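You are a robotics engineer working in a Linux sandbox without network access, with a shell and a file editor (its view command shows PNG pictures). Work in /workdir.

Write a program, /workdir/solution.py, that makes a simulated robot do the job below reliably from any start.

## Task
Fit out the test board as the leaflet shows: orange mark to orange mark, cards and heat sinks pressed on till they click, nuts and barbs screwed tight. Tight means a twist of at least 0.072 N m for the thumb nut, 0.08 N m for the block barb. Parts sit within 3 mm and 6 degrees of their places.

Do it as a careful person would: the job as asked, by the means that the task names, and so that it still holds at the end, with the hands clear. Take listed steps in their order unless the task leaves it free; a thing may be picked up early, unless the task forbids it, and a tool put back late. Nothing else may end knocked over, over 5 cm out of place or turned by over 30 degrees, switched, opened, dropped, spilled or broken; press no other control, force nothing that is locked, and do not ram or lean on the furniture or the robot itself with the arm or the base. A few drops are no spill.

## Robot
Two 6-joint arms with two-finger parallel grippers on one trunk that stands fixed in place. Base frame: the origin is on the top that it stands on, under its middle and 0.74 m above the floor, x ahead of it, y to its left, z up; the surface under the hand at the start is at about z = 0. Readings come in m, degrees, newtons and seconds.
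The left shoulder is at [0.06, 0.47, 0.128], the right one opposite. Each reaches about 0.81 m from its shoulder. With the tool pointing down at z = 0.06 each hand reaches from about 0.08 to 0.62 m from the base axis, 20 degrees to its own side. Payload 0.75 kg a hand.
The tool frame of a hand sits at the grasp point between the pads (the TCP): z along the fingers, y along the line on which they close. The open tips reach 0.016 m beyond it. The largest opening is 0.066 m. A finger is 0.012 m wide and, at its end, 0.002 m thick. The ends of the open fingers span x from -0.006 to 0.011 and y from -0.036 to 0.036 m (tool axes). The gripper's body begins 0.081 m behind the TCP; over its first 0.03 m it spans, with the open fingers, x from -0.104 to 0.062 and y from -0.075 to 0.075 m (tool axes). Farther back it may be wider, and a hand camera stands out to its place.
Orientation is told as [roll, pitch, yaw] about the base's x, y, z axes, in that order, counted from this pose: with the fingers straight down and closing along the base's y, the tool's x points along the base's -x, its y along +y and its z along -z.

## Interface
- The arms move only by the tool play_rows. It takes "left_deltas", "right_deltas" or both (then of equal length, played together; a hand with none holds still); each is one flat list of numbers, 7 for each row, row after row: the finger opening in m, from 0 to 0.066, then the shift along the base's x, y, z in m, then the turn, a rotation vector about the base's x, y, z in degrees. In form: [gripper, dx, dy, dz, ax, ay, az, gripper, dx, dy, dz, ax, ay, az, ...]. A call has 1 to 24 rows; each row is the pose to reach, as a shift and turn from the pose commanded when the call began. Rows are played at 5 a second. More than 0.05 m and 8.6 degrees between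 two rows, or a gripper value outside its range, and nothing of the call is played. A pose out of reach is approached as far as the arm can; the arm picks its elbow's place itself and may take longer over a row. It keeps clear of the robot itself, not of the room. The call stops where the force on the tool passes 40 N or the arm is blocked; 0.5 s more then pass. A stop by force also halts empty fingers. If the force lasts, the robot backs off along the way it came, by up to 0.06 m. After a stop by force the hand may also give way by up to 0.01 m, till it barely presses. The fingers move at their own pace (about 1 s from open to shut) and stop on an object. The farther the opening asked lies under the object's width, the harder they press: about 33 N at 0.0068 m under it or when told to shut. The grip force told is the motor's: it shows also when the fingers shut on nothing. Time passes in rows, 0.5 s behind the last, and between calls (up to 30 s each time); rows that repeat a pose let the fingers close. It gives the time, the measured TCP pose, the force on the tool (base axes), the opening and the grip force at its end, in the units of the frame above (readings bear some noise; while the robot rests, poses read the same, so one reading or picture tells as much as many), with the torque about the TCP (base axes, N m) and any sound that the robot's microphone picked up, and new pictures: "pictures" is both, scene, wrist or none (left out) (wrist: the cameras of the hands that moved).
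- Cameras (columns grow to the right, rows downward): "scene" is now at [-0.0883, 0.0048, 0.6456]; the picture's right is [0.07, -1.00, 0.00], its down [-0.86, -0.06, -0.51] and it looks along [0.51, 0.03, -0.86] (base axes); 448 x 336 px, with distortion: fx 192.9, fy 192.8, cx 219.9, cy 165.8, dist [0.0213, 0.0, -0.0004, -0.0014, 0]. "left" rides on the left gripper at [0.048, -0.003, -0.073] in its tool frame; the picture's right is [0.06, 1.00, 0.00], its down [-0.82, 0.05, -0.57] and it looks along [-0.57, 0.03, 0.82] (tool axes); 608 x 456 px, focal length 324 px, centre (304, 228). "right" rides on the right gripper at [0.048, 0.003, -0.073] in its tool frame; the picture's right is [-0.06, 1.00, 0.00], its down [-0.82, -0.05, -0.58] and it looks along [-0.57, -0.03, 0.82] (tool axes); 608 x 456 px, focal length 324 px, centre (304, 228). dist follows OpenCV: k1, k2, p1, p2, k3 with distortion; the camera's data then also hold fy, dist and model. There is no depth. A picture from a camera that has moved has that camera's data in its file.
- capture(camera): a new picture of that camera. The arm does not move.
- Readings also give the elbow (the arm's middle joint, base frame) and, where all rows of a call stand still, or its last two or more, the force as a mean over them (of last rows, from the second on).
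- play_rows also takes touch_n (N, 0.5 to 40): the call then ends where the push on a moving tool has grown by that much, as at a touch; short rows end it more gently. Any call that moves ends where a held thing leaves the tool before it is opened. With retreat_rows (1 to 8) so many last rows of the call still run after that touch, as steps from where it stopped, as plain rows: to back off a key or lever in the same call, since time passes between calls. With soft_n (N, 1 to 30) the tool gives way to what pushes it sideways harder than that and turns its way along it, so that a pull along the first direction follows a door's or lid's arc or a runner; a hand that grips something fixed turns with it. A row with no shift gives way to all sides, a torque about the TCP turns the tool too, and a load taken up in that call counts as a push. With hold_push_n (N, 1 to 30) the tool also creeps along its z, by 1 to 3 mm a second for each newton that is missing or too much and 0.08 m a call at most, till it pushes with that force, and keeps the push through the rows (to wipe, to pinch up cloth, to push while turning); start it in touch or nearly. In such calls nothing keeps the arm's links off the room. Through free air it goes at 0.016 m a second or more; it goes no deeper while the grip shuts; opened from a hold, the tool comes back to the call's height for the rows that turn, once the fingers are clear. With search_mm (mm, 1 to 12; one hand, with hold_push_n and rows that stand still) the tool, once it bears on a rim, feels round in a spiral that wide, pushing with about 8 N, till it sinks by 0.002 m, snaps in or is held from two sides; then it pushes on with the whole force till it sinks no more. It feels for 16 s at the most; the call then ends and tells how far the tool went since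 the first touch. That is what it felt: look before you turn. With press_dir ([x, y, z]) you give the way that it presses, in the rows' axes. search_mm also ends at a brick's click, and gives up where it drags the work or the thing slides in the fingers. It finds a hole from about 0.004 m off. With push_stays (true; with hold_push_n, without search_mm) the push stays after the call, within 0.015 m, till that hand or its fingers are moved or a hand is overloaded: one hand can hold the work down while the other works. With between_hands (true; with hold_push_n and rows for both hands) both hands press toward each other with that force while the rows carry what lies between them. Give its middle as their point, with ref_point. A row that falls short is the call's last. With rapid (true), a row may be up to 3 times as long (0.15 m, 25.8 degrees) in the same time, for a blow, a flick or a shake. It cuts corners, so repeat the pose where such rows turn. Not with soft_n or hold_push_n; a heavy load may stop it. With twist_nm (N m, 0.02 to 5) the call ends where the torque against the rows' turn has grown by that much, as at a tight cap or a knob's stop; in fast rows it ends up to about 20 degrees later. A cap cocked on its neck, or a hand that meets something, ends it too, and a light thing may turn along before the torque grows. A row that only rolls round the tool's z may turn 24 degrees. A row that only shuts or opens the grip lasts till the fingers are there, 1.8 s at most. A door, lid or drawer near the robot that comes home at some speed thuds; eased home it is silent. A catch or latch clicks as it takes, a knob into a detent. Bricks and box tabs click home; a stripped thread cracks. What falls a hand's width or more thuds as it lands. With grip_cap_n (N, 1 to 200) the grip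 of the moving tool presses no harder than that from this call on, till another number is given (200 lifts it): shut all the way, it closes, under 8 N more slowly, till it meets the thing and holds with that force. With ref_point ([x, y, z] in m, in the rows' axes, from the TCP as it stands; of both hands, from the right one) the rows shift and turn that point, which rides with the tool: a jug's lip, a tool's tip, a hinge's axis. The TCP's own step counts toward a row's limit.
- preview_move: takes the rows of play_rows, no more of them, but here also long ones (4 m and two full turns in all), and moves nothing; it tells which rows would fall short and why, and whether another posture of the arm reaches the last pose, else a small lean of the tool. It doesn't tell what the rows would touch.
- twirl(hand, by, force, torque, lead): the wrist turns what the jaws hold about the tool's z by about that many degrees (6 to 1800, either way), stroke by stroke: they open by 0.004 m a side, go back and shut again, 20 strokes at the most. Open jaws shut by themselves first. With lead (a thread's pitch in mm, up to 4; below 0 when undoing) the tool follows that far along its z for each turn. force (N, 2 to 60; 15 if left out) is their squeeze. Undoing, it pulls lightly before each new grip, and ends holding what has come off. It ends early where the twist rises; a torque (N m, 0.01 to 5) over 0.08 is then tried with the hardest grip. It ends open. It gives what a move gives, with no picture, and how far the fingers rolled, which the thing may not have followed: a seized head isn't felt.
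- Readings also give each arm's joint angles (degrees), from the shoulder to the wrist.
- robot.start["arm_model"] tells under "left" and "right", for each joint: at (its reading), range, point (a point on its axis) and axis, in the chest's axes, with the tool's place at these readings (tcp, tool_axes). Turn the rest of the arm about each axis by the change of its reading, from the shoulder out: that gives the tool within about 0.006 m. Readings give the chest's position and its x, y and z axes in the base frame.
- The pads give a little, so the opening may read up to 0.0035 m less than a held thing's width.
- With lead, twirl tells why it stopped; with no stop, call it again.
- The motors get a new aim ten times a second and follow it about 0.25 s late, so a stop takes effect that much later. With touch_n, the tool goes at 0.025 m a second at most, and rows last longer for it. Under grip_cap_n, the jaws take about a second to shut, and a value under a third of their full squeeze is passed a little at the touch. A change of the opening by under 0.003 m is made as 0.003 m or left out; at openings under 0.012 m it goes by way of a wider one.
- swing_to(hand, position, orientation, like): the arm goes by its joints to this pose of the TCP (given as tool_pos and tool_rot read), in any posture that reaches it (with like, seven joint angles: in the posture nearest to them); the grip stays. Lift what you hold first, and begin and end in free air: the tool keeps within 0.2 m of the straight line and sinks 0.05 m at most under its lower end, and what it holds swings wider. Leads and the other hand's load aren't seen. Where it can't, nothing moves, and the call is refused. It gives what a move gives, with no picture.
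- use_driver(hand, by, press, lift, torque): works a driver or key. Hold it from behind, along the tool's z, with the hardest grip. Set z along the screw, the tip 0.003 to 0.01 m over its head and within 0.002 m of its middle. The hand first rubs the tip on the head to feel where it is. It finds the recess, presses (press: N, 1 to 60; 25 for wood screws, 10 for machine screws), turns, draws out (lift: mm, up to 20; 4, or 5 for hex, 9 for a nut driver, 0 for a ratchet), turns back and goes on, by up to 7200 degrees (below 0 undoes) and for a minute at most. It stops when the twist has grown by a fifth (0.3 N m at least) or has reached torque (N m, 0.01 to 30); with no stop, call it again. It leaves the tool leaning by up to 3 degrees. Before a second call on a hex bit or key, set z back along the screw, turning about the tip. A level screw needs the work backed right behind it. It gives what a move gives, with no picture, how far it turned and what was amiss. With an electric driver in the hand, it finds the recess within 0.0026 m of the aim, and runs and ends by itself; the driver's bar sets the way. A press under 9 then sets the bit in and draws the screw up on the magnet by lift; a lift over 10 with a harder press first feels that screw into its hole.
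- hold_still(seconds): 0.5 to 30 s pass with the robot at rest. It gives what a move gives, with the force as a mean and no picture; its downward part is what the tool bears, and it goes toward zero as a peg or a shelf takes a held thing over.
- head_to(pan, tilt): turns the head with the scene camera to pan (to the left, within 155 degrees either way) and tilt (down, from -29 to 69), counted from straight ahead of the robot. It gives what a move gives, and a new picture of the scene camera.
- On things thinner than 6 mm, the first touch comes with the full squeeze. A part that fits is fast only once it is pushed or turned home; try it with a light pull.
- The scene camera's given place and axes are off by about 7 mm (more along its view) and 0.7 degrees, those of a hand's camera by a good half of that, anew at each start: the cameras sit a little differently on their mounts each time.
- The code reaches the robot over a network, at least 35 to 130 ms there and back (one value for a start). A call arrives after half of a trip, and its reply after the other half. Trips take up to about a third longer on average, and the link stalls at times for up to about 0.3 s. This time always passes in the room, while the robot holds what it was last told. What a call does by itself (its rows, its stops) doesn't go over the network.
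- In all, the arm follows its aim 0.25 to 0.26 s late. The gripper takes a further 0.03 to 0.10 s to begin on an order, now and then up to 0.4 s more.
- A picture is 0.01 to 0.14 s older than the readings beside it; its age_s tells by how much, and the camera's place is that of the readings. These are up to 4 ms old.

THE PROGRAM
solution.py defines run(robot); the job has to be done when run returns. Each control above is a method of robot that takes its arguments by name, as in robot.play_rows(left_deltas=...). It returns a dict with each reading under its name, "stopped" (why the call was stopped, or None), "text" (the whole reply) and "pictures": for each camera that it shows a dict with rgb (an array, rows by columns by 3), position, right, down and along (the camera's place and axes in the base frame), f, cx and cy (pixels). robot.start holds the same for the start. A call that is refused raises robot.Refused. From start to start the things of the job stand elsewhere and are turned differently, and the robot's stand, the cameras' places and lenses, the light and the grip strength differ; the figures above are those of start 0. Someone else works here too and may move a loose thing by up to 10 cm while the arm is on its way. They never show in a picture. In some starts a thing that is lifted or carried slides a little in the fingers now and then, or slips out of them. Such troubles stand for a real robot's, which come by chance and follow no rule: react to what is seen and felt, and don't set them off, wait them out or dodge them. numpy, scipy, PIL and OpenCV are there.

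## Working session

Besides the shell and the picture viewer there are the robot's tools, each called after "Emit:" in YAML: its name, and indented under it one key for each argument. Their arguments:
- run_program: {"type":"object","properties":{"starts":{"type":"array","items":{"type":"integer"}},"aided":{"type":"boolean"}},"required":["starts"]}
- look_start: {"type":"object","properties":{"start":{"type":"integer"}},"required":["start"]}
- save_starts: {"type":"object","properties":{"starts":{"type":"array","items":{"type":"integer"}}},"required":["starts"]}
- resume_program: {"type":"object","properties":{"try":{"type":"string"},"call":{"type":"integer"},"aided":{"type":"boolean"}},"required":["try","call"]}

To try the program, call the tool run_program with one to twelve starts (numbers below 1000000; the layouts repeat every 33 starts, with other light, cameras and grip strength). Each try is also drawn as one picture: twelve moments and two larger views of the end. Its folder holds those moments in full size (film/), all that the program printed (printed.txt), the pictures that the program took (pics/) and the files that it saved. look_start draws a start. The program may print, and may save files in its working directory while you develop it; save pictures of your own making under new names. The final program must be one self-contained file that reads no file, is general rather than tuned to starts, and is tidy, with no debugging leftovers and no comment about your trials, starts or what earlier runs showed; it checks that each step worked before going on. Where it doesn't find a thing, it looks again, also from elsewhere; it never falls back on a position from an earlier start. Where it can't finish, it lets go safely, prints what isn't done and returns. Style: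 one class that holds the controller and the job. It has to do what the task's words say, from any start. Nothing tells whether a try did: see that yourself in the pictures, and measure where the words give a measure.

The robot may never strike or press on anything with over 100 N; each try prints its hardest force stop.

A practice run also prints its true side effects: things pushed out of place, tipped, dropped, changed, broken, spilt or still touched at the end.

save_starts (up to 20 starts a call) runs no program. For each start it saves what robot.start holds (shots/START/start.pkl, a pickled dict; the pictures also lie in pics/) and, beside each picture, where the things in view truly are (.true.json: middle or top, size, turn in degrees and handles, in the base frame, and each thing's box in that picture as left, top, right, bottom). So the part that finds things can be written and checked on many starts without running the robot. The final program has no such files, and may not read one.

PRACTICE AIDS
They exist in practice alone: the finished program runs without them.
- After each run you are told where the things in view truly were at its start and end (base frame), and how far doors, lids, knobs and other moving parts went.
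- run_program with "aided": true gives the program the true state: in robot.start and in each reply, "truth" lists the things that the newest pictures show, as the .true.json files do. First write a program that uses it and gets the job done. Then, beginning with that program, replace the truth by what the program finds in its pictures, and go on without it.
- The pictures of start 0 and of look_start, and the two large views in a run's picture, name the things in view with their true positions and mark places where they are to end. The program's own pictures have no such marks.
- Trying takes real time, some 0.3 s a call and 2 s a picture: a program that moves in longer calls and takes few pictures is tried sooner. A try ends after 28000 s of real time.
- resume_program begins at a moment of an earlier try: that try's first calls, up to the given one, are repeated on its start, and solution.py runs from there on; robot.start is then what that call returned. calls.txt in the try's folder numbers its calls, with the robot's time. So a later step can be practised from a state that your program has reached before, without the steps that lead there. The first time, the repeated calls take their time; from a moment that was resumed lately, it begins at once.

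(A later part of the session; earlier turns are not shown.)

```bash
cd /workdir && cat src/30_camera.py src/35_fit.py src/40_search.py
```

```text
# ------------------------------------------------------------------------------------ pictures

def project(view, points):
    """Pixels and depths of world points (... x 3)."""
    local = (points - view.pose[:3, 3]) @ view.pose[:3, :3]
    return local[..., :2] / np.maximum(local[..., 2:], 1.0) * view.f + view.centre, local[..., 2]


def on_level(view, pixels, height):
    """Where the rays through the pixels meet the level plane at that height."""
    flat = (np.asarray(pixels, float) - view.centre) / view.f
    rays = flat @ view.pose[:3, :2].T + view.pose[:3, 2]
    return view.pose[:3, 3] + rays * ((height - view.pose[2, 3]) / np.minimum(rays[..., 2:], -1e-3))


def from_above(view, image, corner, shape, cell, height):
    """The image laid on a level plane: rows run along x and columns along y, from the corner."""
    plane = np.array([[0, cell, corner[0]], [cell, 0, corner[1]], [0, 0, height]], float)
    plane[:, 2] -= view.pose[:3, 3]
    lens = np.array([[view.f, 0, view.centre[0]], [0, view.f, view.centre[1]], [0, 0, 1]])
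    return cv2.warpPerspective(image, lens @ view.pose[:3, :3].T @ plane, (shape[1], shape[0]),
                               flags=cv2.INTER_LINEAR | cv2.WARP_INVERSE_MAP)


def is_green(rgb):
    rgb = rgb.astype(np.float32)
    return (rgb[..., 1] > 1.1 * rgb[..., 0]) & (rgb[..., 1] > 1.04 * rgb[..., 2]) & (rgb[..., 1] > 25)


def bright_pads(view, slack):
    """Small bright spots on green ground, as points on the board's plane."""
    cell, corner = 0.4, np.array([-90.0, -130.0]) - slack
    shape = ((np.array([240, 260]) + 2 * slack) / cell).astype(int)
    flat = from_above(view, view.rgb, corner, shape, cell, BOARD_TOP)
    red = flat[..., 0].astype(np.float32)
    sharp, around = cv2.GaussianBlur(red, (0, 0), 2) + 12, cv2.medianBlur(flat[::4, ::4].copy(), 5)
    spot = np.log(sharp / (cv2.GaussianBlur(red, (0, 0), 6) + 12))
    ground = is_green(around)
    ground &= around[..., 1] > 0.55 * np.median(np.r_[around[ground, 1], 0])
    i, j = np.nonzero(((spot == cv2.dilate(spot, np.ones((5, 5)))) & (spot > 0.05))[1:-1, 1:-1])
    i, j = i + 1, j + 1
    i, j = np.array([i, j])[:, ground[i // 4, j // 4] & (sharp[i, j] > 1.2 * (around[i // 4, j // 4, 0] + 12.0))]
    di, dj = (spot[i + 1, j] - spot[i - 1, j]) / 2, (spot[i, j + 1] - spot[i, j - 1]) / 2
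    ii, jj = spot[i + 1, j] + spot[i - 1, j] - 2 * spot[i, j], spot[i, j + 1] + spot[i, j - 1] - 2 * spot[i, j]
    ij = (spot[i + 1, j + 1] + spot[i - 1, j - 1] - spot[i + 1, j - 1] - spot[i - 1, j + 1]) / 4
    det = np.maximum(ii * jj - ij * ij, 1e-12)
    peaks = np.c_[i - (jj * di - ij * dj) / det, j - (ii * dj - ij * di) / det]
    return peaks[det > 0.12 * (ii + jj) ** 2] * cell + corner


def match_pads(spots, slack):
    """Lays the spots on the board's pads by the turn, scale and shift that most of them vote for."""
    if slack > 15:
        middle = spots[np.argmax((length(spots[:, None] - spots) < 45).sum(1))]
        trials = grid(np.arange(-10, 10.1, 1.25) * DEG, np.arange(0.86, 1.15, 0.02))
    else:
        middle, trials = np.median(spots, 0), grid([0], [1])
    near = np.argsort(length(spots - middle))[:45 if slack > 15 else 120]
    best, bins = (0, None), int(2 * slack) + 1
    for angle, scale in trials:
        moved = middle + scale * (spots - middle) @ about(Z, angle)[:2, :2].T
        votes = np.round((PADS[:, None] - moved[near]).reshape(-1, 2) + slack).astype(int)
        votes = votes[((votes >= 0) & (votes < bins)).all(1)]
        count = np.bincount(votes[:, 0] * bins + votes[:, 1], minlength=bins ** 2).reshape(bins, bins)
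        count = cv2.GaussianBlur(count.astype(np.float32), (3, 3), 0.8)
        if count.max() > best[0]:
            best = count.max(), moved + np.unravel_index(count.argmax(), count.shape) - slack
    return best[1], near


def pixel_slopes(view, points, pivot):
    """How the pixels of world points move when the points shift, and turn about the pivot (n x 2 x 6)."""
    pixels, depth = project(view, points)
    flat = (pixels - view.centre) / view.f
    shift = (view.pose[:3, :2].T - flat[..., None] * view.pose[:3, 2]) * (view.f / depth)[:, None, None]
    return np.concatenate([shift, np.cross((points - pivot)[:, None], shift)], -1)


def locate_by_pads(view, slack):
    """The camera's frame and its covariance from the pads that it sees, or None.

    slack: how far (mm) the pads may lie from where the view's present frame expects them."""
    spots = bright_pads(view, slack)
    if len(spots) < 14:
        return None
    pixels = project(view, np.c_[spots, np.full(len(spots), BOARD_TOP)])[0]
    laid, near = match_pads(spots, slack)
    if laid is None:
        return None
    trial, tree = Record(**vars(view)), cKDTree(PADS)
    leeway = np.diag(np.r_[[slack] * 3, [slack / 300] * 3] ** -2.0)
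    for k, limit in enumerate((1.4, 1.4, 1.4, 1.0, 0.8, 0.6)):
        distance, index = tree.query(laid)
        used = distance < limit
        if k == 0:
            used &= np.isin(np.arange(len(spots)), near)
        if used.sum() < 10:
            return None
        points = np.c_[PADS[index[used]], np.full(used.sum(), BOARD_TOP)]
        for _ in range(3):
            miss = pixels[used] - project(trial, points)[0]
            slope = -pixel_slopes(trial, points, trial.pose[:3, 3])
            weight = 1 / 0.25 ** 2 / (1 + (length(miss) / (0.4 + np.median(length(miss)))) ** 2)
            normal = np.einsum('n,nai,naj->ij', weight, slope, slope) + leeway
            right = np.einsum('n,nai,na->i', weight, slope, miss) + leeway @ gap(view.pose, trial.pose)
            trial.pose = nudged(trial.pose, np.linalg.solve(normal, right))
        laid = on_level(trial, pixels, BOARD_TOP)[:, :2]
    if used.sum() < 11 + 0.2 * len(spots):
        return None
    return trial.pose, np.linalg.inv(normal)


# ------------------------------------------------------------------------------------ fitting models to pictures

def tone_of(view):
    """The picture, slightly smoothed. Also notes its grain."""
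    if not hasattr(view, 'tone'):
        view.tone = cv2.GaussianBlur(view.rgb, (0, 0), 0.7)
        steps = np.diff(view.tone[:160:2, ::4].astype(float), axis=0)
        view.grain = float(np.mean(np.sort(length(steps), None)[:steps.size // 5])) / 2 + 0.1
    return view.tone


def edge_strength(view, slope, brightness):
    """From 0 to 1: how sure a slope of the tone is an edge, in shade as in light."""
    slope = np.maximum(slope - 0.7 * view.grain, 0)
    return slope / (slope + 1.5 * view.grain + 0.015 * (brightness + 25))


def unhidden(view, points, blockers):
    pixels, depth = project(view, points)
    clear = (depth > 20) & ((pixels > 3) & (pixels < np.array(view.rgb.shape[1::-1]) - 4)).all(1)
    for model, T in blockers:
        back = invert(T)
        clear[clear] = ~hidden_by(model, (back @ view.pose)[:3, 3], carry(back, points[clear]))
    return clear


def edges_in_view(model, T, view, blockers=()):
    """The model's visible edge points: places, pixels, normals in the picture, and lengths in pixels."""
    edges = model.edges
    sight = unit((invert(T) @ view.pose)[:3, 3] - edges[:, :3])
    left, right = (sight * edges[:, 6:9]).sum(1), (sight * edges[:, 9:12]).sum(1)
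    edges = edges[np.where(edges[:, 12] > 0, left * right < 0, np.maximum(left, right) > 0.12)]
    edges = edges[unhidden(view, carry(T, edges[:, :3]), [(model, T), *blockers])]
    points = carry(T, edges[:, :3])
    pixels = project(view, points)[0]
    along = project(view, points + (edges[:, 3:6] * edges[:, 13:]) @ T[:3, :3].T)[0] - pixels
    return points, pixels, unit(along)[:, ::-1] * (1, -1), length(along)


def edge_profiles(view, pixels, normals, reach):
    """The edges that cross each point's normal within reach: offsets and strengths from 0 to 1."""
    offsets = np.arange(-reach - 2, reach + 3, dtype=float)
    spots = (pixels[:, None, None] + offsets[:, None, None] * normals[:, None, None]
             + np.array([-1.0, 0, 1])[:, None] * (normals[:, ::-1] * (1, -1))[:, None, None]).astype(np.float32)
    tone = cv2.remap(tone_of(view), spots.reshape(len(pixels), -1, 2), None, cv2.INTER_LINEAR,
                     borderMode=cv2.BORDER_REPLICATE).reshape(len(pixels), -1, 3, 3).astype(np.float32)
    across = length((tone[:, 2:] - tone[:, :-2]).mean(2)) / 2
    sideways = length(tone[:, 1:-1, 2] - tone[:, 1:-1, 0])[:, 1:-1] / 2
    before, here, after = across[:, :-2], across[:, 1:-1], across[:, 2:]
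    peak = (here > before) & (here >= after)
    fine = np.where(peak, (after - before) / np.maximum(4 * here - 2 * before - 2 * after, 1e-9), 0)
    return offsets[2:-2] + fine, peak * edge_strength(view, here - 0.8 * sideways, tone[:, 2:-2, 1, 1])


def fit_edges(sights, T, doubt, prior=None, reaches=(4, 2, 2)):
    """Lays a model's edges on those in the pictures.

    sights: (model, view, blockers) for each picture; doubt: the covariance of the prior frame.
    Gives the frame, its covariance and the share of the edges that the pictures bear out."""
    prior, stiffness = T if prior is None else prior, np.linalg.inv(doubt)
    normal, share = stiffness, 0.0
    for reach in reaches:
        rows = []
        for model, view, blockers in sights:
            points, pixels, normals, sizes = edges_in_view(model, T, view, blockers)
            if len(points):
                slopes = np.einsum('na,nai->ni', normals, pixel_slopes(view, points, T[:3, 3]))
                rows.append((slopes, sizes, *edge_profiles(view, pixels, normals, reach)))
        if not rows:
            return T, doubt, 0.0
        slopes, sizes, offsets, strengths = (np.concatenate(column) for column in zip(*rows))
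        step, pull, each = np.zeros(6), gap(prior, T), np.arange(len(slopes))
        for width in np.geomspace(0.55 * reach, 0.6, 5):
            misses = offsets - (slopes @ step)[:, None]
            votes = strengths * np.exp(-0.5 * (misses / width) ** 2)
            best = votes.argmax(1)
            weight = votes[each, best] * strengths[each, best] * sizes / 8 / 0.4 ** 2
            normal = stiffness + slopes.T @ (weight[:, None] * slopes)
            step = np.linalg.solve(normal, stiffness @ pull + slopes.T @ (weight * offsets[each, best]))
        T, share = nudged(T, step), sizes @ votes[each, best] / sizes.sum()
    return T, np.linalg.inv(normal), share


def doubt_of(shift, degrees):
    """A covariance from the spreads along and about the three axes."""
    return np.diag(np.r_[np.broadcast_to(shift, 3), np.broadcast_to(degrees, 3) * DEG] ** 2)


# ------------------------------------------------------------------------------------ searching pictures for models

EXPLAINED, COVERED = 254, 255
CELL, LEVELS = 3, np.arange(3, 70, 8)


def colour_names(rgb):
    """Each pixel's place in COLOURS, with the light's cast taken out."""
    logs = np.log(cv2.GaussianBlur(rgb, (0, 0), 0.8) + np.float32(6))
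    red, blue, bright = logs[..., 0] - logs[..., 1], logs[..., 2] - logs[..., 1], logs.max(-1)
    pale = (np.abs(red) < 0.12) & (np.abs(blue + 0.03) < 0.18) & (bright > 4.4)
    if pale.mean() > 0.05:
        red, blue = red - np.median(red[pale]), blue - np.median(blue[pale])
    rules = {'blue': (blue > 0.13) & (red < -0.18), 'green': (red < -0.14) & (blue < 0.08),
             'red': (red > 0.4) & (blue > -0.25), 'orange': (red > 0.34) & (blue < -0.25), 'gold': blue < -0.26,
             'dark': bright < 4.3, 'grey': (np.abs(red) < 0.14) & (np.abs(blue + 0.04) < 0.24)}
    return np.select(list(rules.values()), [COLOURS.index(name) for name in rules]).astype(np.uint8)


def outline_mask(view, bodies, rim=3):
    """The pixels that the bodies cover, and a rim around them."""
    mask = np.zeros(view.rgb.shape[:2], np.uint8)
    for model, T in bodies:
        for piece in model.pieces:
            corners = carry(T, piece.corners)
            depth = project(view, corners)[1]
            front = depth > 12
            share = ((depth[front, None] - 12) / (depth[front, None] - depth[~front]))[..., None]
            cut = (1 - share) * corners[front, None] + share * corners[~front]
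            if front.any():
                pixels = project(view, np.vstack([corners[front], cut.reshape(-1, 3)]))[0]
                cv2.fillConvexPoly(mask, cv2.convexHull(pixels.round().astype(np.int32)), 1)
    return cv2.dilate(mask, np.ones((2 * rim + 1, 2 * rim + 1), np.uint8)) > 0


def prepare(view):
    """Adds the maps that a search reads: the edges' doubled directions at two scales, and the colours."""
    if hasattr(view, 'fields'):
        return
    tone = tone_of(view).astype(np.float32)
    across, down = cv2.Sobel(tone, -1, 1, 0, scale=1 / 8), cv2.Sobel(tone, -1, 0, 1, scale=1 / 8)
    add = lambda image: cv2.transform(image, np.ones((1, 3)))
    doubled = np.dstack([add(across * across - down * down), add(2 * across * down)])
    size = cv2.magnitude(doubled[..., 0], doubled[..., 1]) + 1e-6
    covered = outline_mask(view, view.blockers)
    covered[[0, -1]] = covered[:, [0, -1]] = True
    slope = np.sqrt(size)
    crisp = np.clip((slope / cv2.GaussianBlur(slope, (0, 0), 2) - 0.7) / 0.5, 0, 1)
    strength = edge_strength(view, slope, tone[..., 1]) ** 2 * crisp * ~covered
    edges = np.dstack([doubled * (strength / size)[..., None], strength])
    view.fields = []
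    for blur in (float(np.clip(550 / view.pose[2, 3], 2, 4)), 1.0):
        spread = cv2.GaussianBlur(edges, (0, 0), blur)
        view.fields.append((127 * spread[..., :2] / (spread[..., 2:] + 0.16 / blur)).astype(np.int8).reshape(-1, 2))
    edgy = np.uint8(length(spread[..., :2]) > 0.15)
    edges = view.fields[1].reshape(*edgy.shape, 2) * edgy[..., None] / np.float32(127)
    spread = cv2.GaussianBlur(np.dstack([edges, length(edges)]), (0, 0), 5)
    view.edgy = cv2.dilate(255 * edgy, np.ones((7, 7), np.uint8))
    view.knotty = np.uint8(np.clip(850 * (spread[..., 2] - length(spread[..., :2])), 0, 255))
    view.colours = np.where(covered, COVERED, colour_names(view.rgb)).astype(np.uint8)


def masked(view, bodies, lined=(), rim=3):
    """A copy of the view in which a search passes over the bodies, and over the edges of the lined ones."""
    prepare(view)
    lines = np.zeros(view.rgb.shape[:2], np.uint8)
    for model, T in lined:
        columns, rows = edges_in_view(model, T, view)[1].round().astype(int).T
        lines[rows, columns] = 1
    covered = outline_mask(view, bodies, rim) | (cv2.dilate(lines, np.ones((7, 7), np.uint8)) > 0)
    return Record(**{**vars(view), 'colours': np.maximum(view.colours, covered * np.uint8(EXPLAINED))})


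def pixel_index(view, flat):
    """Where the rays (x / z and y / z in the camera's frame) fall in the flattened picture."""
    rows, columns = view.rgb.shape[:2]
    u, v = flat[0] * view.f + np.float32(view.centre[0] + 0.5), flat[1] * view.f + np.float32(view.centre[1] + 0.5)
    return np.clip(v, 0, rows - 1).astype(np.int32) * columns + np.clip(u, 0, columns - 1).astype(np.int32)


def aspect_of(sight):
    polar, azimuth = np.arccos(0.9999 * sight[..., 2]), np.arctan2(sight[..., 1], sight[..., 0])
    return (polar * 8 / np.pi).astype(int) * 16 + (azimuth * 7.999 / np.pi + 8).astype(int)


def aspects_of(model):
    """For 8 x 16 directions of sight: some of the model's visible edge points and of its coloured spots."""
    if not hasattr(model, 'aspects'):
        random, edges, skin = np.random.default_rng(0), model.edges, model.skin[model.skin[:, 6] > 0]
        edges, skin, lines, spots = random.permutation(edges)[:1200], random.permutation(skin)[:300], [], []
        for polar, azimuth in (grid(range(8), range(-8, 8)) + 0.5) * np.pi / 8:
            sight = np.array([np.sin(polar) * np.cos(azimuth), np.sin(polar) * np.sin(azimuth), np.cos(polar)])
            left, right = edges[:, 6:9] @ sight, edges[:, 9:12] @ sight
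            seen = edges[np.where(edges[:, 12] > 0, left * right < 0, np.maximum(left, right) > 0.12)][:300]
            seen = seen[~hidden_by(model, 2000 * sight, seen[:, :3])] if len(seen) else edges
            share = np.cumsum(seen[:, 13] * length(np.cross(seen[:, 3:6], sight)))
            lines.append(seen[np.searchsorted(share, (np.arange(56) + 0.5) / 56 * share[-1]), :6])
            seen = skin[skin[:, 3:6] @ sight > 0.25]
            seen = seen[~hidden_by(model, 2000 * sight, seen[:, :3])] if len(seen) else skin
            spots.append(np.resize(seen[:, [0, 1, 2, 6]], (24, 4)))
        model.aspects = np.float32(lines).transpose(0, 2, 1).copy(), np.float32(spots).transpose(0, 2, 1).copy()
    return model.aspects


def likeness(model, poses, views, fine):
    """How well the pictures bear out the model at each pose, by its edges and by its colours (each up to 1)."""
    lines, spots = aspects_of(model)
    sums, poses, size = np.zeros((4, len(poses))), np.float32(poses), length(model.corners).max()
    for view in views:
        back = np.float32(invert(view.pose))
        place = carry(back, poses[:, :3, 3])
        ahead = np.flatnonzero((np.abs(place[:, :2]) < place[:, 2:] * (0.94, 0.7) + size).all(1)
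                               & (length(place) < 480 + size))
        if not len(ahead):
            continue
        prepare(view)
        axes, place = back[:3, :3] @ poses[ahead, :3, :3], place[ahead, :, None]
        aspect = aspect_of(unit(-(place * axes).sum(1)))
        weight = np.minimum(200 / length(place[..., 0]), 1.3) ** 2
        x, y, z = (axes @ lines[aspect, :3] + place).transpose(1, 0, 2)
        dx, dy, dz = (axes @ lines[aspect, 3:]).transpose(1, 0, 2)
        x, y = x / np.maximum(z, 1), y / np.maximum(z, 1)
        dx, dy, index = dx - x * dz, dy - y * dz, pixel_index(view, (x, y))
        field = view.fields[fine].take(index, 0)
        behind = view.colours.take(index)
        shown = behind < EXPLAINED
        doubled = np.array([dy * dy - dx * dx, -2 * dx * dy]) * (shown / (dx * dx + dy * dy + np.float32(1e-6)))
        match = (field[..., 0] * doubled[0] + field[..., 1] * doubled[1]) / 127
        one_sided = ((match - (match.sum(1) / (shown.sum(1) + 1e-6))[:, None]) * doubled).mean(2)
        x, y, z = (axes @ spots[aspect, :3] + place).transpose(1, 0, 2)
        names = view.colours.take(pixel_index(view, (x / np.maximum(z, 1), y / np.maximum(z, 1))))
        sums[:, ahead] += weight * [match.mean(1) - 0.7 * np.hypot(*one_sided),
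                                    shown.mean(1) + 0.15 * (behind == EXPLAINED).mean(1),
                                    (names == spots[aspect, 3]).mean(1), (names < EXPLAINED).mean(1)]
    return sums[0] / (sums[1] + 0.3), sums[2] / (sums[3] + 0.3)


def distinct(kind, poses, values, count):
    """The best of the poses that differ from each other, three at most in one place."""
    chosen = []
    while len(chosen) < count and len(values) and values.max() > 0:
        best = poses[np.argmax(values)]
        chosen.append(best)
        away, axes = length(poses[:, :3, 3] - best[:3, 3]), np.einsum('nij,ij->nj', poses[:, :3, :3], best[:3, :3])
        heading = (1, axes[:, 0], np.abs(axes[:, 0]))[kind.folds]
        crowded = sum(length(pose[:3, 3] - best[:3, 3]) < 14 for pose in chosen) >= 3
        values = np.where((away < 7) & (axes[:, 2] > 0.85) & (heading > 0.85) | (away < 14) & crowded, 0, values)
    return np.reshape(chosen, (-1, 4, 4))


def climb(score, poses, spread, random, rounds=6):
    """Improves each of the poses by random steps of falling size. Gives the poses and their scores, best first."""
    for k in range(rounds):
        steps = random.normal(size=(len(poses), 60, 6)) * spread * 0.72 ** k * random.uniform(0.2, 1, (len(poses), 60, 1))
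        steps[:, 0] = 0
        trials = nudged(poses[:, None], steps)
        values = score(trials.reshape(-1, 4, 4), int(k >= rounds // 2)).reshape(len(poses), -1)
        poses = trials[np.arange(len(poses)), values.argmax(1)]
    order = np.argsort(-values.max(1))
    return poses[order], values.max(1)[order]


def volume_of(views, name, region, levels):
    """The mean of one of the pictures' maps, from 0 to 1, in the cells of the region at each of the levels."""
    shape = tuple((np.ptp(region, axis=0) // CELL).astype(int))
    cells, sums = region[0] + CELL * grid(*map(range, shape)), np.zeros((len(levels), *shape, 2), np.float32)
    for view in views:
        rays = np.c_[cells, np.zeros(len(cells))] - view.pose[:3, 3]
        near = ((length(rays) < 480) & (rays @ view.pose[:3, 2] > 60)).reshape(*shape, 1)
        image = np.dstack([getattr(view, name), np.full_like(view.colours, 255)]) * (view.colours < EXPLAINED)[..., None]
        for level, height in zip(sums, levels[levels < view.pose[2, 3] - 20]):
            level += near * from_above(view, image, region[0], shape, CELL, height)
    return sums[..., 0] / (sums[..., 1] + 100)


def knots_in(views, region):
    """The places where edges of all directions meet, as on a small part, and how strongly; strongest first."""
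    knots = cv2.GaussianBlur(volume_of(views, 'knotty', region, np.array([10, 16, 26])).max(0), (0, 0), 1.3)
    cells = np.argwhere((knots == cv2.dilate(knots, np.ones((7, 7)))) & (knots > 0.25))
    order = np.argsort(-knots[tuple(cells.T)])
    return region[0] + CELL * cells[order], knots[tuple(cells[order].T)]


def orientations(kind):
    """The ways in which a part may lie, each as a list of its turns about the vertical."""
    for rest in [*kind.rests, *kind.leans]:
        folds = kind.folds if abs(rest[2, 2]) > 0.9 else 1
        turns = (round(2 * np.pi * kind.radius / 6) + 8) // folds if folds else 1
        yield about(Z, np.arange(turns) * 2 * np.pi / turns / max(folds, 1)) @ rest


def dropped(kind, poses, ground):
    """The poses, raised or lowered till the part rests on the ground."""
    poses, points = poses.copy(), np.float32(kind.outline[::len(kind.outline) // 60 + 1])
    for part in np.array_split(poses, len(poses) // 4000 + 1):
        places = carry(np.float32(part), points)
        part[:, 2, 3] += (height_at(ground, places) - places[..., 2]).max(1)
    return poses


def poses_around(kind, place, reach):
    steps = grid(*[np.arange(-20, 21, 2.5)] * 2, [0])
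    spots = frame(np.r_[place, 0] + steps[length(steps) < reach])
    return (spots[:, None] @ np.vstack(list(orientations(kind)))).reshape(-1, 4, 4)


def poses_on_edges(kind, views, region, most=20000):
    """The poses in the region at which the part's upper edges lie best on edges in the pictures."""
    reach, found = int(kind.radius / CELL) + 2, []
    volume = volume_of(views, 'edgy', region + CELL * reach * np.array([[-1], [1]]), LEVELS)
    rows, columns = np.array(volume.shape[1:]) - 2 * reach
    cells = np.c_[region[0] + CELL * grid(range(rows), range(columns)), np.zeros(rows * columns)]
    for turns in orientations(kind):
        points = aspects_of(kind.model)[0][aspect_of(turns[0, 2, :3]), :3, ::2].T
        for T in turns:
            places = carry(T, points) - carry(T, kind.model.corners)[:, 2].min() * Z
            steps = np.c_[np.clip(places[:, 2] // 8, 0, len(LEVELS) - 1), places[:, :2] / CELL + reach + 0.5]
            share = sum(volume[k, i:i + rows, j:j + columns] for k, i, j in steps.astype(int)).ravel() / len(steps)
            best = np.flatnonzero(share > 0.45)
            best = best[np.argsort(-share[best])[:4 * most // len(turns)]]
            found.append((frame(cells[best]) @ T, share[best]))
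    poses, shares = (np.concatenate(column) for column in zip(*found))
    return poses[np.argsort(-shares)[:most]]
```

```bash
cd /workdir && cat dev/x_base.py dev/x_fit1.py dev/tools.py dev/lg.sh dev/e2.py dev/e4.py dev/p1.py; cat solution.py | head -30; ls runs
```

```text
import sys,time,pickle,os,traceback,re; sys.path.insert(0,'/workdir/dev')
from job import *
np.set_printoptions(precision=2,suppress=True,linewidth=190)
KIND={k.name:k for k in KINDS}
def plain(bodies):
    names={id(m):n for n,m in dict(F1=FINGERS[1],F0=FINGERS[-1],PALM=PALM,FORE=FORE,UPPER=UPPER).items()}; names.update({id(k.model):k.name for k in KINDS})
    return [(names[id(m)],T) for m,T in bodies]
def fmt(x):
    if isinstance(x,np.ndarray) and x.shape==(6,): return '[%.1f %.1f %.1f | %.1f %.1f %.1f]'%(*x[:3],*x[3:]/DEG)
    if isinstance(x,np.ndarray): return str(x.round(1))
    return '%.2f'%x if isinstance(x,(float,np.floating)) else str(x)
class Logged(Job):
    def __init__(s,robot):
        sys.stdout=open('out.txt','w',buffering=1); os.makedirs('w',exist_ok=True)
        s.n=0; s.tag=''; s.things={}; s.moves=[]; s.views=[]; s.t0=time.time(); super().__init__(robot); s.heed(robot.start)
        s.start_no=int(re.search(r'start(\d+)',os.getcwd()).group(1))
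    def heed(s,r):
        s.truth=r.get('truth') or []
        for t in s.truth:
            c=np.array(t['centre'])*1000
            for k in list(s.things):
                if k[0]==t['name'] and length(c-k[1:])<5: del s.things[k]
            s.things[(t['name'],*c)]=t
    def shift(s): return np.r_[np.round((s.base[:2,3]-(-303,-25))/50)*50+(-303,-25),0]
    def true_near(s,part,place=None):
        place=part.pose[:3,3] if place is None else place
        c=[(np.array(t['centre'])*1000+s.shift(),t) for t in s.truth if t['name']==part.kind.name]
        if not c: return ''
        p,t=min(c,key=lambda c:length(c[0]-place)); return 'true %s yaw %s tilt %s'%(p.round(),t.get('yaw'),t.get('tilt'))
    def note(s,what,part,*a):
        print('%4d'%s.n,what,*[fmt(x) for x in a], ('%s at %s up %s %s'%(part.kind.name,part.pose[:3,3].round(1),part.pose[2,:3].round(2),s.true_near(part))) if what in('examined','verified') else '')
    def call(s,control,**a):
        r=super().call(control,**a); s.n+=1; s.heed(r)
        extra=[l for l in r['text'].split('\n') if l and not l.startswith(('t:','left_','right_','chest','head pan','left joints','right joints','truth','stops so far'))]
        if control not in('capture','head_to') and extra: print('    ',s.n,control,'|'.join(extra)[:420],'| stopped:' if r.get('stopped') else '',r.get('stopped') or '')
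        return r
    def play(s,arm,rows,opening=None,touches=False,**o):
        q0,l0=arm.q,arm.aim; ok=super().play(arm,rows,opening,touches,**o); s.moves.append((s.n,arm.name,q0,l0,np.array(rows),arm.q,arm.aim,np.r_[arm.force,arm.torque],ok,{**o,'touches':touches})); return ok
    def shoot(s,cam):
        v=super().shoot(cam); v.n=s.n; cv2.imwrite('w/%03d.png'%s.n,v.rgb[:,:,::-1]); return v
    def place_view(s,v):
        v=super().place_view(v); a=v.arm
        if not hasattr(v,'tag'): v.tag,v.truth=s.tag,s.truth
        pickle.dump(dict(n=v.n,tag=v.tag,arm=a.name,q=v.q,pose=v.pose,tool=v.tool,width=v.width,f=v.f,fix=v.fix,truth=v.truth,blockers=plain(v.blockers),cover=plain(v.cover),
            mount=mount_frame(a),load=a.load and (a.load.kind.name,a.grasp,a.grip),parts=[(p.kind.name,p.pose,p.seat) for p in s.parts]),open('w/%03d.pkl'%v.n,'wb'))
        return v
    def save(s,name='state.pkl'):
        ix=lambda p:None if p is None else [i for i,q in enumerate(s.parts) if q is p][0]
        pickle.dump(dict(n=s.n,arms=[{**vars(a),'load':ix(a.load)} for a in s.arms],base=s.base,moves=s.moves if name=='state.pkl' else [],things=s.things,leaflet=s.leaflet,blanks=[(k.name,p) for k,p in s.blanks],
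            parts=[{**{k:v for k,v in vars(p).items() if k!='views'},'kind':p.kind.name} for p in s.parts]),open(name,'wb'))
        print('saved',name,s.n,'calls',round(time.time()-s.t0),'s real',round(time.process_time(),1),'s cpu, t',s.reply.get('t'))
    def mark(s): s.save('w/at%d.pk'%s.n)
    def restore(s,name):
        st=pickle.load(open(name,'rb')); s.parts=[Record(**{**p,'kind':KIND[p['kind']]}) for p in st['parts']]
        s.arms=[Record(**{**a,'load':None if a['load'] is None else s.parts[a['load']]}) for a in st['arms']]
        s.base,s.leaflet,s.n=st['base'],st['leaflet'],st['n']; s.blanks=[(KIND[k],p) for k,p in st['blanks']]; s.furnish(); s.read(s.robot.start)
import sys; sys.path.insert(0,'/workdir/dev')
from x_base import *
class J(Logged):
    def state(s,what,arm,pose): s.note(what,arm.load,gap(s.held_pose(arm),pose),'F',arm.force,'w %.1f'%arm.width)
    def peek(s,arm,pose,what='peek'):
        g,st,sh,e,n=arm.grip,arm.stray,arm.share,arm.errors.copy(),len(arm.sightings)
        s.check_grip(arm); s.state(what+' seen',arm,pose); print('      ',s.true_near(arm.load,pose[:3,3]),'stray change',fmt(arm.stray-st))
        arm.grip,arm.stray,arm.share,arm.errors=g,st,sh,e; del arm.sightings[n:]
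    def down(s,arm):
        T=s.tool(arm); return unit(np.diff(forward(joints_for(arm,np.array([T,raised(T,-10)])))[:,:3,3],axis=0)[0]).tolist()
    def fit(s,arm,seat,pose):
        part=arm.load; kind=part.kind; at=lambda h:raised(pose,h)@invert(arm.grip); s.tag='fit'
        s.travel(arm,joints_for(arm,at(kind.entry+25)))
        for k in range(3):
            s.slide(arm,at(kind.entry+9),speed=8,rest=1); s.check_grip(arm); s.state('hover',arm,pose); print('      stray',fmt(arm.stray))
            s.slide(arm,at(kind.entry+4),speed=4,rest=1); s.state('lower',arm,pose)
            s.settle(arm,at(kind.entry+3),0.25,4); s.state('settled',arm,pose); s.mark()
            s.slide(arm,at(kind.entry-4),speed=2,rest=1,touches=True); s.state('probe',arm,pose)
            h=gap(s.held_pose(arm),pose)[2]
            if h<kind.entry-2 or kind.entry<6: break
            s.peek(arm,pose)
            if k==1:
                s.play(arm,[arm.q]*3,hold_push_n=8,search_mm=3,press_dir=s.down(arm)); s.state('searched',arm,pose); break
        if kind.entry>6:
            s.slide(arm,at(-3),speed=3,rest=1,touches=True); s.state('down',arm,pose)
        s.peek(arm,pose)
        if kind.way=='press':
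            for F in (12,22,30):
                s.play(arm,[arm.q]*20,hold_push_n=F,press_dir=s.down(arm)); s.state('pressed %d'%F,arm,pose); click='click' in s.reply['text']; s.peek(arm,pose)
                if click: break
        if kind.way=='screw':
            s.play(arm,[arm.q]*8,hold_push_n=4,press_dir=s.down(arm)); s.state('pressed',arm,pose); s.mark()
            for k in range(5):
                r=s.call('twirl',hand=arm.name,by=360 if k==0 else 1080,lead=kind.pitch,torque=0.12); s.state('twirled',arm,pose); arm.lag=np.zeros(6); arm.opening=arm.width
                v=s.look(arm); print('      ',s.true_near(part,pose[:3,3]),{k:v for k,v in r.items() if k not in('text','pictures','truth') and not k.startswith(('left','right','chest'))})
                if r['stopped'] or 'twist' in r['text']: break
        s.let_go(arm); part.pose=pose; part.seat=seat; s.tag='verify'
        views=[s.look(arm)]+s.look_closely(part,[arm])
        T,_,sh=fit_edges(s.sights_of(part,views),pose,doubt_of((1.5,1.5,4),3),reaches=(12,6,3,2,2)); s.note('verified',part,gap(T,pose),sh)
def run(robot):
    j=J(robot)
    try:
        j.start_up(); j.mark(); print([(k.name,j.missing(k)) for k in KINDS if j.missing(k)])
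        todo={0:[0,4,5,5,6,6,7],7:[0,4,5,6,7,7],4:[1,2,3,8,8,9],12:[9,8,3,2,1],1:[0,4,7,5,6],10:[8,1,2,3,9]}[j.start_no]
        for k in todo:
            kind=KINDS[k]; parts=[p for p in j.parts if p.kind is kind and p.seat is None]
            if not parts: continue
            part=min(parts,key=lambda p:j.choose_grasp(p,j.plan(p,False))[0]); print('=====',kind.name); j.tag='pick'
            try: j.install(part)
            except Setback as e:
                print('SETBACK',e)
                for a in j.arms:
                    if a.load is not None: j.let_go(a)
                    else: j.set_fingers(a,max(a.width,30)); j.slide(a,backed(j.tool(a),35))
            j.mark()
    except Exception: print(traceback.format_exc())
    finally: j.save()
import sys,time,pickle,os,glob; sys.path.insert(0,'/workdir/dev')
from job import *
np.set_printoptions(precision=2,suppress=True,linewidth=190)
MODELS=dict(F1=FINGERS[1],F0=FINGERS[-1],PALM=PALM,FORE=FORE,UPPER=UPPER,**{k.name:k.model for k in KINDS}); KIND={k.name:k for k in KINDS}
def load(run,tag=None,ns=None,state='state.pkl'):
    d=glob.glob(f'/workdir/runs/{run}')[0]; st=pickle.load(open(d+'/'+state,'rb')); arms={a['name']:Record(**a) for a in st['arms']}; V=[]
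    for f in sorted(glob.glob(d+'/w/*.pkl'),key=lambda f:int(os.path.basename(f)[:-4])):
        if ns is not None and int(os.path.basename(f)[:-4]) not in ns: continue
        m=pickle.load(open(f,'rb'))
        if tag is not None and m['tag'] not in ([tag] if isinstance(tag,str) else tag): continue
        v=Record(**m); v.rgb=cv2.imread(f[:-3]+'png')[:,:,::-1].copy(); v.centre=np.array([303.5,227.5]); v.arm=arms[m['arm']]; v.run=run
        v.blockers=[(MODELS[n],T) for n,T in v.blockers]; v.cover=[(MODELS[n],T) for n,T in v.cover]
        V.append(v)
    st=Record(**st); st.arms=list(arms.values()); st.dir=d
    st.shift=np.r_[np.round((st.base[:2,3]-(-303,-25))/50)*50+(-303,-25),0]
    return V,st
def truth(st):
    return [(k[0],np.array(k[1:])+st.shift,t.get('yaw',t.get('turn')),t) for k,t in st.things.items()]
def dummy(st):
    j=Job.__new__(Job); j.random=np.random.default_rng(0); j.arms=st.arms; j.base=st.base; j.parts=[]; j.leaflet=st.leaflet; j.maps={}
    for a in j.arms: a.load=None
    j.furnish(); return j
def vis(model,T,v,others=()):
    E=model.edges; eye=(invert(T)@v.pose)[:3,3]; d=unit(eye-E[:,:3]); a,b=(d*E[:,6:9]).sum(1),(d*E[:,9:12]).sum(1)
    k=np.nonzero(np.where(E[:,12]>0,a*b<0,np.maximum(a,b)>0.1))[0]
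    return k[~hidden_by(model,eye,E[k,:3])]
def crop(v,items,centre,half,size=380,gamma=0.8,upright=True):
    """virtual camera aimed at centre, showing +-half mm, z up; items=[(model,T)]"""
    c=np.array(centre,float); d=c-v.pose[:3,3]; P=facing(d,-Z if abs(unit(d)[2])<0.97 else -X,v.pose[:3,3]); f=size/2/half*length(d)
    w=Record(pose=P,f=f,centre=np.array([size/2,size/2])); K=lambda u:np.array([[u.f,0,u.centre[0]],[0,u.f,u.centre[1]],[0,0,1]])
    im=cv2.warpPerspective(v.rgb,K(v)@v.pose[:3,:3].T@P[:3,:3]@np.linalg.inv(K(w)),(size,size),flags=cv2.INTER_CUBIC|cv2.WARP_INVERSE_MAP)
    im=(255*(im/255.)**gamma).astype(np.uint8)
    for m,T,*col in items:
        k=vis(m,T,v)
        for p in project(w,carry(T,m.edges[k,:3]))[0]:
            if np.abs(p).max()<1e4: cv2.circle(im,(int(p[0]*4),int(p[1]*4)),4,col[0] if col else (255,0,255),-1,cv2.LINE_AA,2)
    cv2.putText(im,str(getattr(v,'n','')),(2,12),0,0.4,(255,255,0),1); return im
def ortho(v,T,xr,yr,z,res=0.15,gamma=0.8,tick=10):
    """plane z of frame T; image x = T.x to the right, image y = T.y up"""
    w=Record(pose=invert(T)@v.pose,f=v.f,centre=v.centre); sh=(int((xr[1]-xr[0])/res),int((yr[1]-yr[0])/res))
    im=from_above(w,v.rgb,(xr[0],yr[0]),sh,res,z); im=np.ascontiguousarray((255*(im/255.)**gamma).astype(np.uint8).transpose(1,0,2)[::-1])
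    return ticks(im,xr,yr,res,tick)
def ticks(im,xr,yr,res,tick):
    for x in np.arange(np.ceil(xr[0]/tick)*tick,xr[1],tick):
        for y in np.arange(np.ceil(yr[0]/tick)*tick,yr[1],tick):
            p=(int((x-xr[0])/res),int(im.shape[0]-1-(y-yr[0])/res)); cv2.drawMarker(im,p,(255,0,255) if x==0 or y==0 else (0,255,255),cv2.MARKER_CROSS,5,1)
            if y-tick<yr[0]: cv2.putText(im,'%d'%x,(p[0]-8,im.shape[0]-3),0,0.33,(255,0,0),1)
            if x-tick<xr[0]: cv2.putText(im,'%d'%y,(0,p[1]+3),0,0.33,(255,0,0),1)
    return im
def sheet(ims,cols,out='a'):
    H=max(i.shape[0] for i in ims);W=max(i.shape[1] for i in ims); ims=[np.pad(i,((0,H-i.shape[0]),(0,W-i.shape[1]),(0,0))) for i in ims]
    while len(ims)%cols: ims.append(np.zeros_like(ims[0]))
    cv2.imwrite(f'/workdir/v/{out}.png',np.vstack([np.hstack(ims[k:k+cols]) for k in range(0,len(ims),cols)])[:,:,::-1])
def flow(ims,width,out='a'):
    rows=[[]]
    for i in ims:
        if rows[-1] and sum(j.shape[1] for j in rows[-1])+i.shape[1]>width: rows.append([])
        rows[-1].append(i)
    R=[]
    for r in rows:
        H=max(i.shape[0] for i in r); a=np.hstack([np.pad(i,((0,H-i.shape[0]),(0,0),(0,0))) for i in r]); R.append(np.pad(a,((0,0),(0,max(0,width-a.shape[1])),(0,0))))
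    cv2.imwrite(f'/workdir/v/{out}.png',np.vstack(R)[:,:,::-1])
def thing(st,name,near=None):
    c=[(carry(st.base,np.array([k[1:]]))[0],t) for k,t in st.things.items() if k[0]==name]
    return min(c,key=lambda c:length(c[0]-near)) if near is not None else c[0]
def aim(V):
    """point where the views' aim rays meet"""
    A=np.zeros((3,3));b=np.zeros(3)
    for v in V: r=v.pose[:3,:3]@unit((0,110-228,324)); M=np.eye(3)-np.outer(r,r); A+=M; b+=M@v.pose[:3,3]
    return np.linalg.solve(A,b)
def share(model,T,V,blockers=(),w=0.6):
    a=b=0
    for v in V:
        P,px,n,s=edges_in_view(model,T,v,blockers(v) if callable(blockers) else blockers)
        if len(P):
            o,st=edge_profiles(v,px,n,3); a+=s@(st*np.exp(-0.5*(o/w)**2)).max(1); b+=s.sum()
    return a/max(b,1)
def fingermask(v):
    return []
def dims(make,P,sets,free=None,rounds=3,span=1.2,doubt=None,step=1.5,blockers=()):
    """sets=[[T,views]]; coordinate search on the edge share"""
    P=dict(P)
    for r in range(rounds):
        m=build(make(Record(**P)),step)
        if doubt is not None:
            for s in sets: s[0]=fit_edges([(m,v,blockers(v) if callable(blockers) else blockers) for v in s[1]],s[0],doubt,reaches=(6,3,2) if r==0 else (2,2))[0]
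        for k in (free or P):
            xs=P[k]+np.linspace(-1,1,7)*span*0.55**r
            sc=[np.mean([share(m,s[0],s[1],blockers,0.9 if r==0 else 0.6) for s in sets]) for m in (build(make(Record(**{**P,k:x})),step) for x in xs)]
            i=int(np.argmax(sc)); x=xs[i]
            if 0<i<6: x+=(xs[1]-xs[0])*(sc[i+1]-sc[i-1])/(4*sc[i]-2*sc[i+1]-2*sc[i-1]+1e-12)
            P[k]=round(float(x),2)
    m=build(make(Record(**P)),step); print(P,'share',[round(share(m,s[0],s[1],blockers),2) for s in sets]); return P,m
#!/bin/bash
# lg.sh run [extra exclusion regex]
grep -v -E "^saved|stops so far: [0-9]+, the hardest at [0-9]+ N  $|stray \[${2:+|$2}" /workdir/runs/$1/out.txt | sed -e 's/; the commanded pose.*//' -e "s/stray change.*//" -e "s/{'stopped.*//" -e 's/-0\.0\b/0/g' -e 's/\b0\.0\b/0/g' -e 's/  */ /g' | cut -c1-230
"""benchmark of locate on logged examine events"""
import sys,re; sys.path.insert(0,'/workdir/dev')
from tools import *
only=os.environ.get('K',''); ims=[]; nbad=0; N=0
for run in sys.argv[1:]:
    for line in open(f'/workdir/runs/{run}/out.txt'):
        m=re.match(r'\s*(\d+) (examined|not found).*?(processor|long heat sink|square heat sink|narrow heat sink|water block|mounting spring|thumb nut|block barb|memory stick|graphics card) at \[(.*?)\]',line)
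        if not m or only not in m.group(3): continue
        n=int(m.group(1)); p=np.array(m.group(4).split(),float); V,st=load(run,ns=range(n-4,n+1)); V=V[-2:]; j=dummy(st)
        j.parts=[Record(kind=KIND[k],pose=T,seat=s) for k,T,s in V[-1].parts]; part=min([q for q in j.parts if q.kind.name==m.group(3)],key=lambda q:length(q.pose[:3,3]-p))
        t=time.process_time(); ok=j.locate(part,V); t=time.process_time()-t
        c=[(np.array(x['centre'])*1000+st.shift,x) for v in V for x in v.truth if x['name']==m.group(3)]; N+=1
        c,x=min(c,key=lambda c:length(c[0]-p)) if c else (p*np.nan,{})
        tilt=np.degrees(np.arccos(part.pose[2,2])); bad=not ok or length(c-part.pose[:3,3])>1.6 or abs(tilt-x.get('tilt',tilt))>3.5 and part.kind.name!='graphics card'
        nbad+=bad
        if bad or only: print(run,n,m.group(3),ok,'share %.2f'%getattr(part,'share',0),'err',part.pose[:3,3]-c,'tilt %.0f'%tilt,x.get('tilt'),'%.1fs'%t); ims+=[crop(v,[(part.kind.model,part.pose)],p,part.kind.radius+15,260) for v in V]
print(nbad,'bad of',N)
if ims: sheet(ims[:24],6)
"""benchmark of identify on the views of start_up"""
import sys,re; sys.path.insert(0,'/workdir/dev')
from tools import *
import job
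ims=[]
def first_views(run):
    at=sorted(glob.glob(f'/workdir/runs/{run}/w/at*.pk'),key=lambda f:int(os.path.basename(f)[2:-3]))
    n=int(os.path.basename(at[0])[2:-3]) if at else 10**5
    V,st=load(run,ns=range(n+1)); T={}
    for v in V:
        for x in v.truth:
            if x['name'] in KIND: T[(x['name'],*np.round(np.array(x['centre'])*200))]=(x['name'],np.array(x['centre'])*1000+st.shift,x)
    TT=[]
    for t in T.values():
        if not any(t[0]==u[0] and length(t[1]-u[1])<8 for u in TT): TT.append(t)
    return V,st,TT
if __name__=='__main__':
  for run in sys.argv[1:]:
    V,st,T=first_views(run); j=dummy(st); j.blanks=[]; t=time.process_time(); D=j.identify(V,TABLE)
    if D and D[0].kind.folds:
        for p in D: j.admit(p,V,True)
        D=j.identify(V,TABLE)
    print(run,len(V),'views',len(j.parts),'found',len(T),'true','%.0fs'%(time.process_time()-t),'doubtful',[(d.kind.name[:7],d.pose[:2,3].round().tolist(),round(d.score,2)) for d in D])
    for p in j.parts:
        if not any(n==p.kind.name and length(c-p.pose[:3,3])<10 for n,c,_ in T): print('   FALSE',p.kind.name,p.pose[:3,3].round(),'%.2f'%p.score,[(n,length(c-p.pose[:3,3]).round()) for n,c,_ in T if length(c-p.pose[:3,3])<30])
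    for n,c,x in T:
        if not any(n==p.kind.name and length(c-p.pose[:3,3])<10 for p in j.parts):
            near=sorted([v for v in V if unhidden(v,c[None],v.blockers)[0]],key=lambda v:length(v.pose[:3,3]-c))
            print('   MISSED',n,c.round(),x.get('tilt'),'views at',[int(length(v.pose[:3,3]-c)) for v in near][:6]); ims+=[crop(v,[],c,35,160) for v in near[:2]]
  if ims: sheet(ims[:60],10)
import sys; sys.path.insert(0,'/workdir/dev')
t0=__import__('time').process_time()
from tools import *
print('import',time.process_time()-t0,[(k.name[:6],len(k.grasps),k.fits.sum()) for k in KINDS]) if len(sys.argv)>2 else 0
for r in sys.argv[1:]:
    V,st=load(r); j=dummy(st); j.blanks=[]; j.find_leaflet(V); j.furnish(); D=j.identify(V,TABLE)
    for p in D:
        if p.kind.radius>50 or 1: j.admit(p,V,True)
    j.identify(V,TABLE)
    print(r,st.shift,len(j.parts),'doubtful',len(D))
    for k in KINDS:
        for p in [p for p in j.parts if p.kind is k]:
            a,b=levelled(k,p.pose); p.pose=a if b is None else dropped(k,b[None],dummy(st).ground())[0] if k.name!='memory stick' else b; p.failures=0
            t=time.process_time(); pl=j.plan(p,False); c,arm,g=j.choose_grasp(p,pl); th=c>STOP_COST
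            if th: pl=j.plan(p,True); c,arm,g=j.choose_grasp(p,pl)
            if c>1.2: print('  %-16s %s %.1f %s lean %.0f w %.0f %s %.1fs'%(k.name,p.pose[:3,3].round(),c,arm.name,np.degrees(np.arccos(-(p.pose@k.grasps[g])[2,2])),k.width[g],'thorough' if th else '',time.process_time()-t), 'final',pl.final.min(1))
            p.seat=j.free_seats(k)[0]; p.pose=k.seats[p.seat]
import sys; sys.path.insert(0,'/workdir/dev')
from x_base import *
def run(robot):
    j=Logged(robot); L=[]; j.random=np.random.default_rng(j.start_no)
    j.find_board(); j.furnish(60,20)
    a=j.arms[j.start_no%2]; sg=1 if a.name=='right' else -1; u=j.random.uniform
    C=[a.q.copy()]; T=forward(C[0])
    j.call('swing_to',hand=a.name,position=((T[:3,3]+SHOULDERS[a.name])/1000).tolist(),orientation=Rotation.from_matrix((T@DOWN)[:3,:3]).as_euler('xyz',degrees=True).tolist())
    def go(tag,rows,**o):
        st=gap(forward(rows),forward(C[0])); q0=a.q
        r=j.call('play_rows',**{a.name+'_deltas':np.c_[np.full(len(st),0.066),st[:,:3]/1000,st[:,3:]/DEG].ravel().tolist()},pictures='none',**o)
        L.append((tag,rows,q0,a.q,a.force,r[a.name+'_ft_torque'],r['t'],r['stopped'] or 'out of reach' in r['text'])); C[0]=rows[-1]; pickle.dump(L,open('L.pkl','wb'))
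    k=0
    while k<20:
        lean=u(0,1)<0.4
        q=from_cylinder(np.array([sg*u(-10,55)*DEG,u(280,570),u(130,260),lean*u(-0.8,0.8),np.pi-lean*u(-0.3,1.2),u(-2.4,2.4)]))
        if not (within_range(a,q,6*DEG) and j.is_free(a,q[None],4)[0]): continue
        way=j.route(a,q)
        if way is None: continue
        k+=1; way=np.vstack([C[0],way]); st=gap(forward(way[1:]),forward(way[:-1])); cl=np.r_[0,np.cumsum(np.maximum(length(st[:,:3])/50,length(st[:,3:])/(15*DEG))+1e-9)]
        t=np.linspace(0,cl[-1],int(cl[-1])+3)[1:]; rows=np.stack([np.interp(t,cl,w) for w in way.T],-1)
        for part in np.array_split(rows,-(-len(rows)//24)): go('travel',part,rapid=True)
        s=j.random.choice([-1,1],6); amp=np.array([1,2.2,2,1.2,1.2,1.2])*DEG
        for sign,tag in((1,'out'),(-1,'back'),(1,'out'),(1,'pulse'),(1,'pulse')):
            if tag=='pulse': e=edge+0.25*DEG*s; go(tag,np.array([e,e,e-s*0.8*DEAD_BAND]))
            else: e=q+sign*s*amp; go(tag,np.array([C[0]+(e-C[0])*0.4,C[0]+(e-C[0])*0.8,e,e,e-sign*s*0.8*DEAD_BAND]))
            edge=e
002_start1
004_start0
005_start0
006_start0
006_start7
007_start0
008_start0
009_start0
009_start13
009_start20
010_start0
010_start13
011_start0
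011_start33
011_start4
012_start0
012_start23
012_start9
013_start13
013_start16
013_start20
013_start26
013_start3
013_start30
013_start4
013_start5
014_start0
014_start1
014_start10
014_start12
014_start4
014_start7
015_start0
015_start1
015_start7
016_start1
016_start7
017_start0
018_start0
018_start1
019_start0
019_start1
019_start3
020_start0
020_start1
020_start4
020_start5
```

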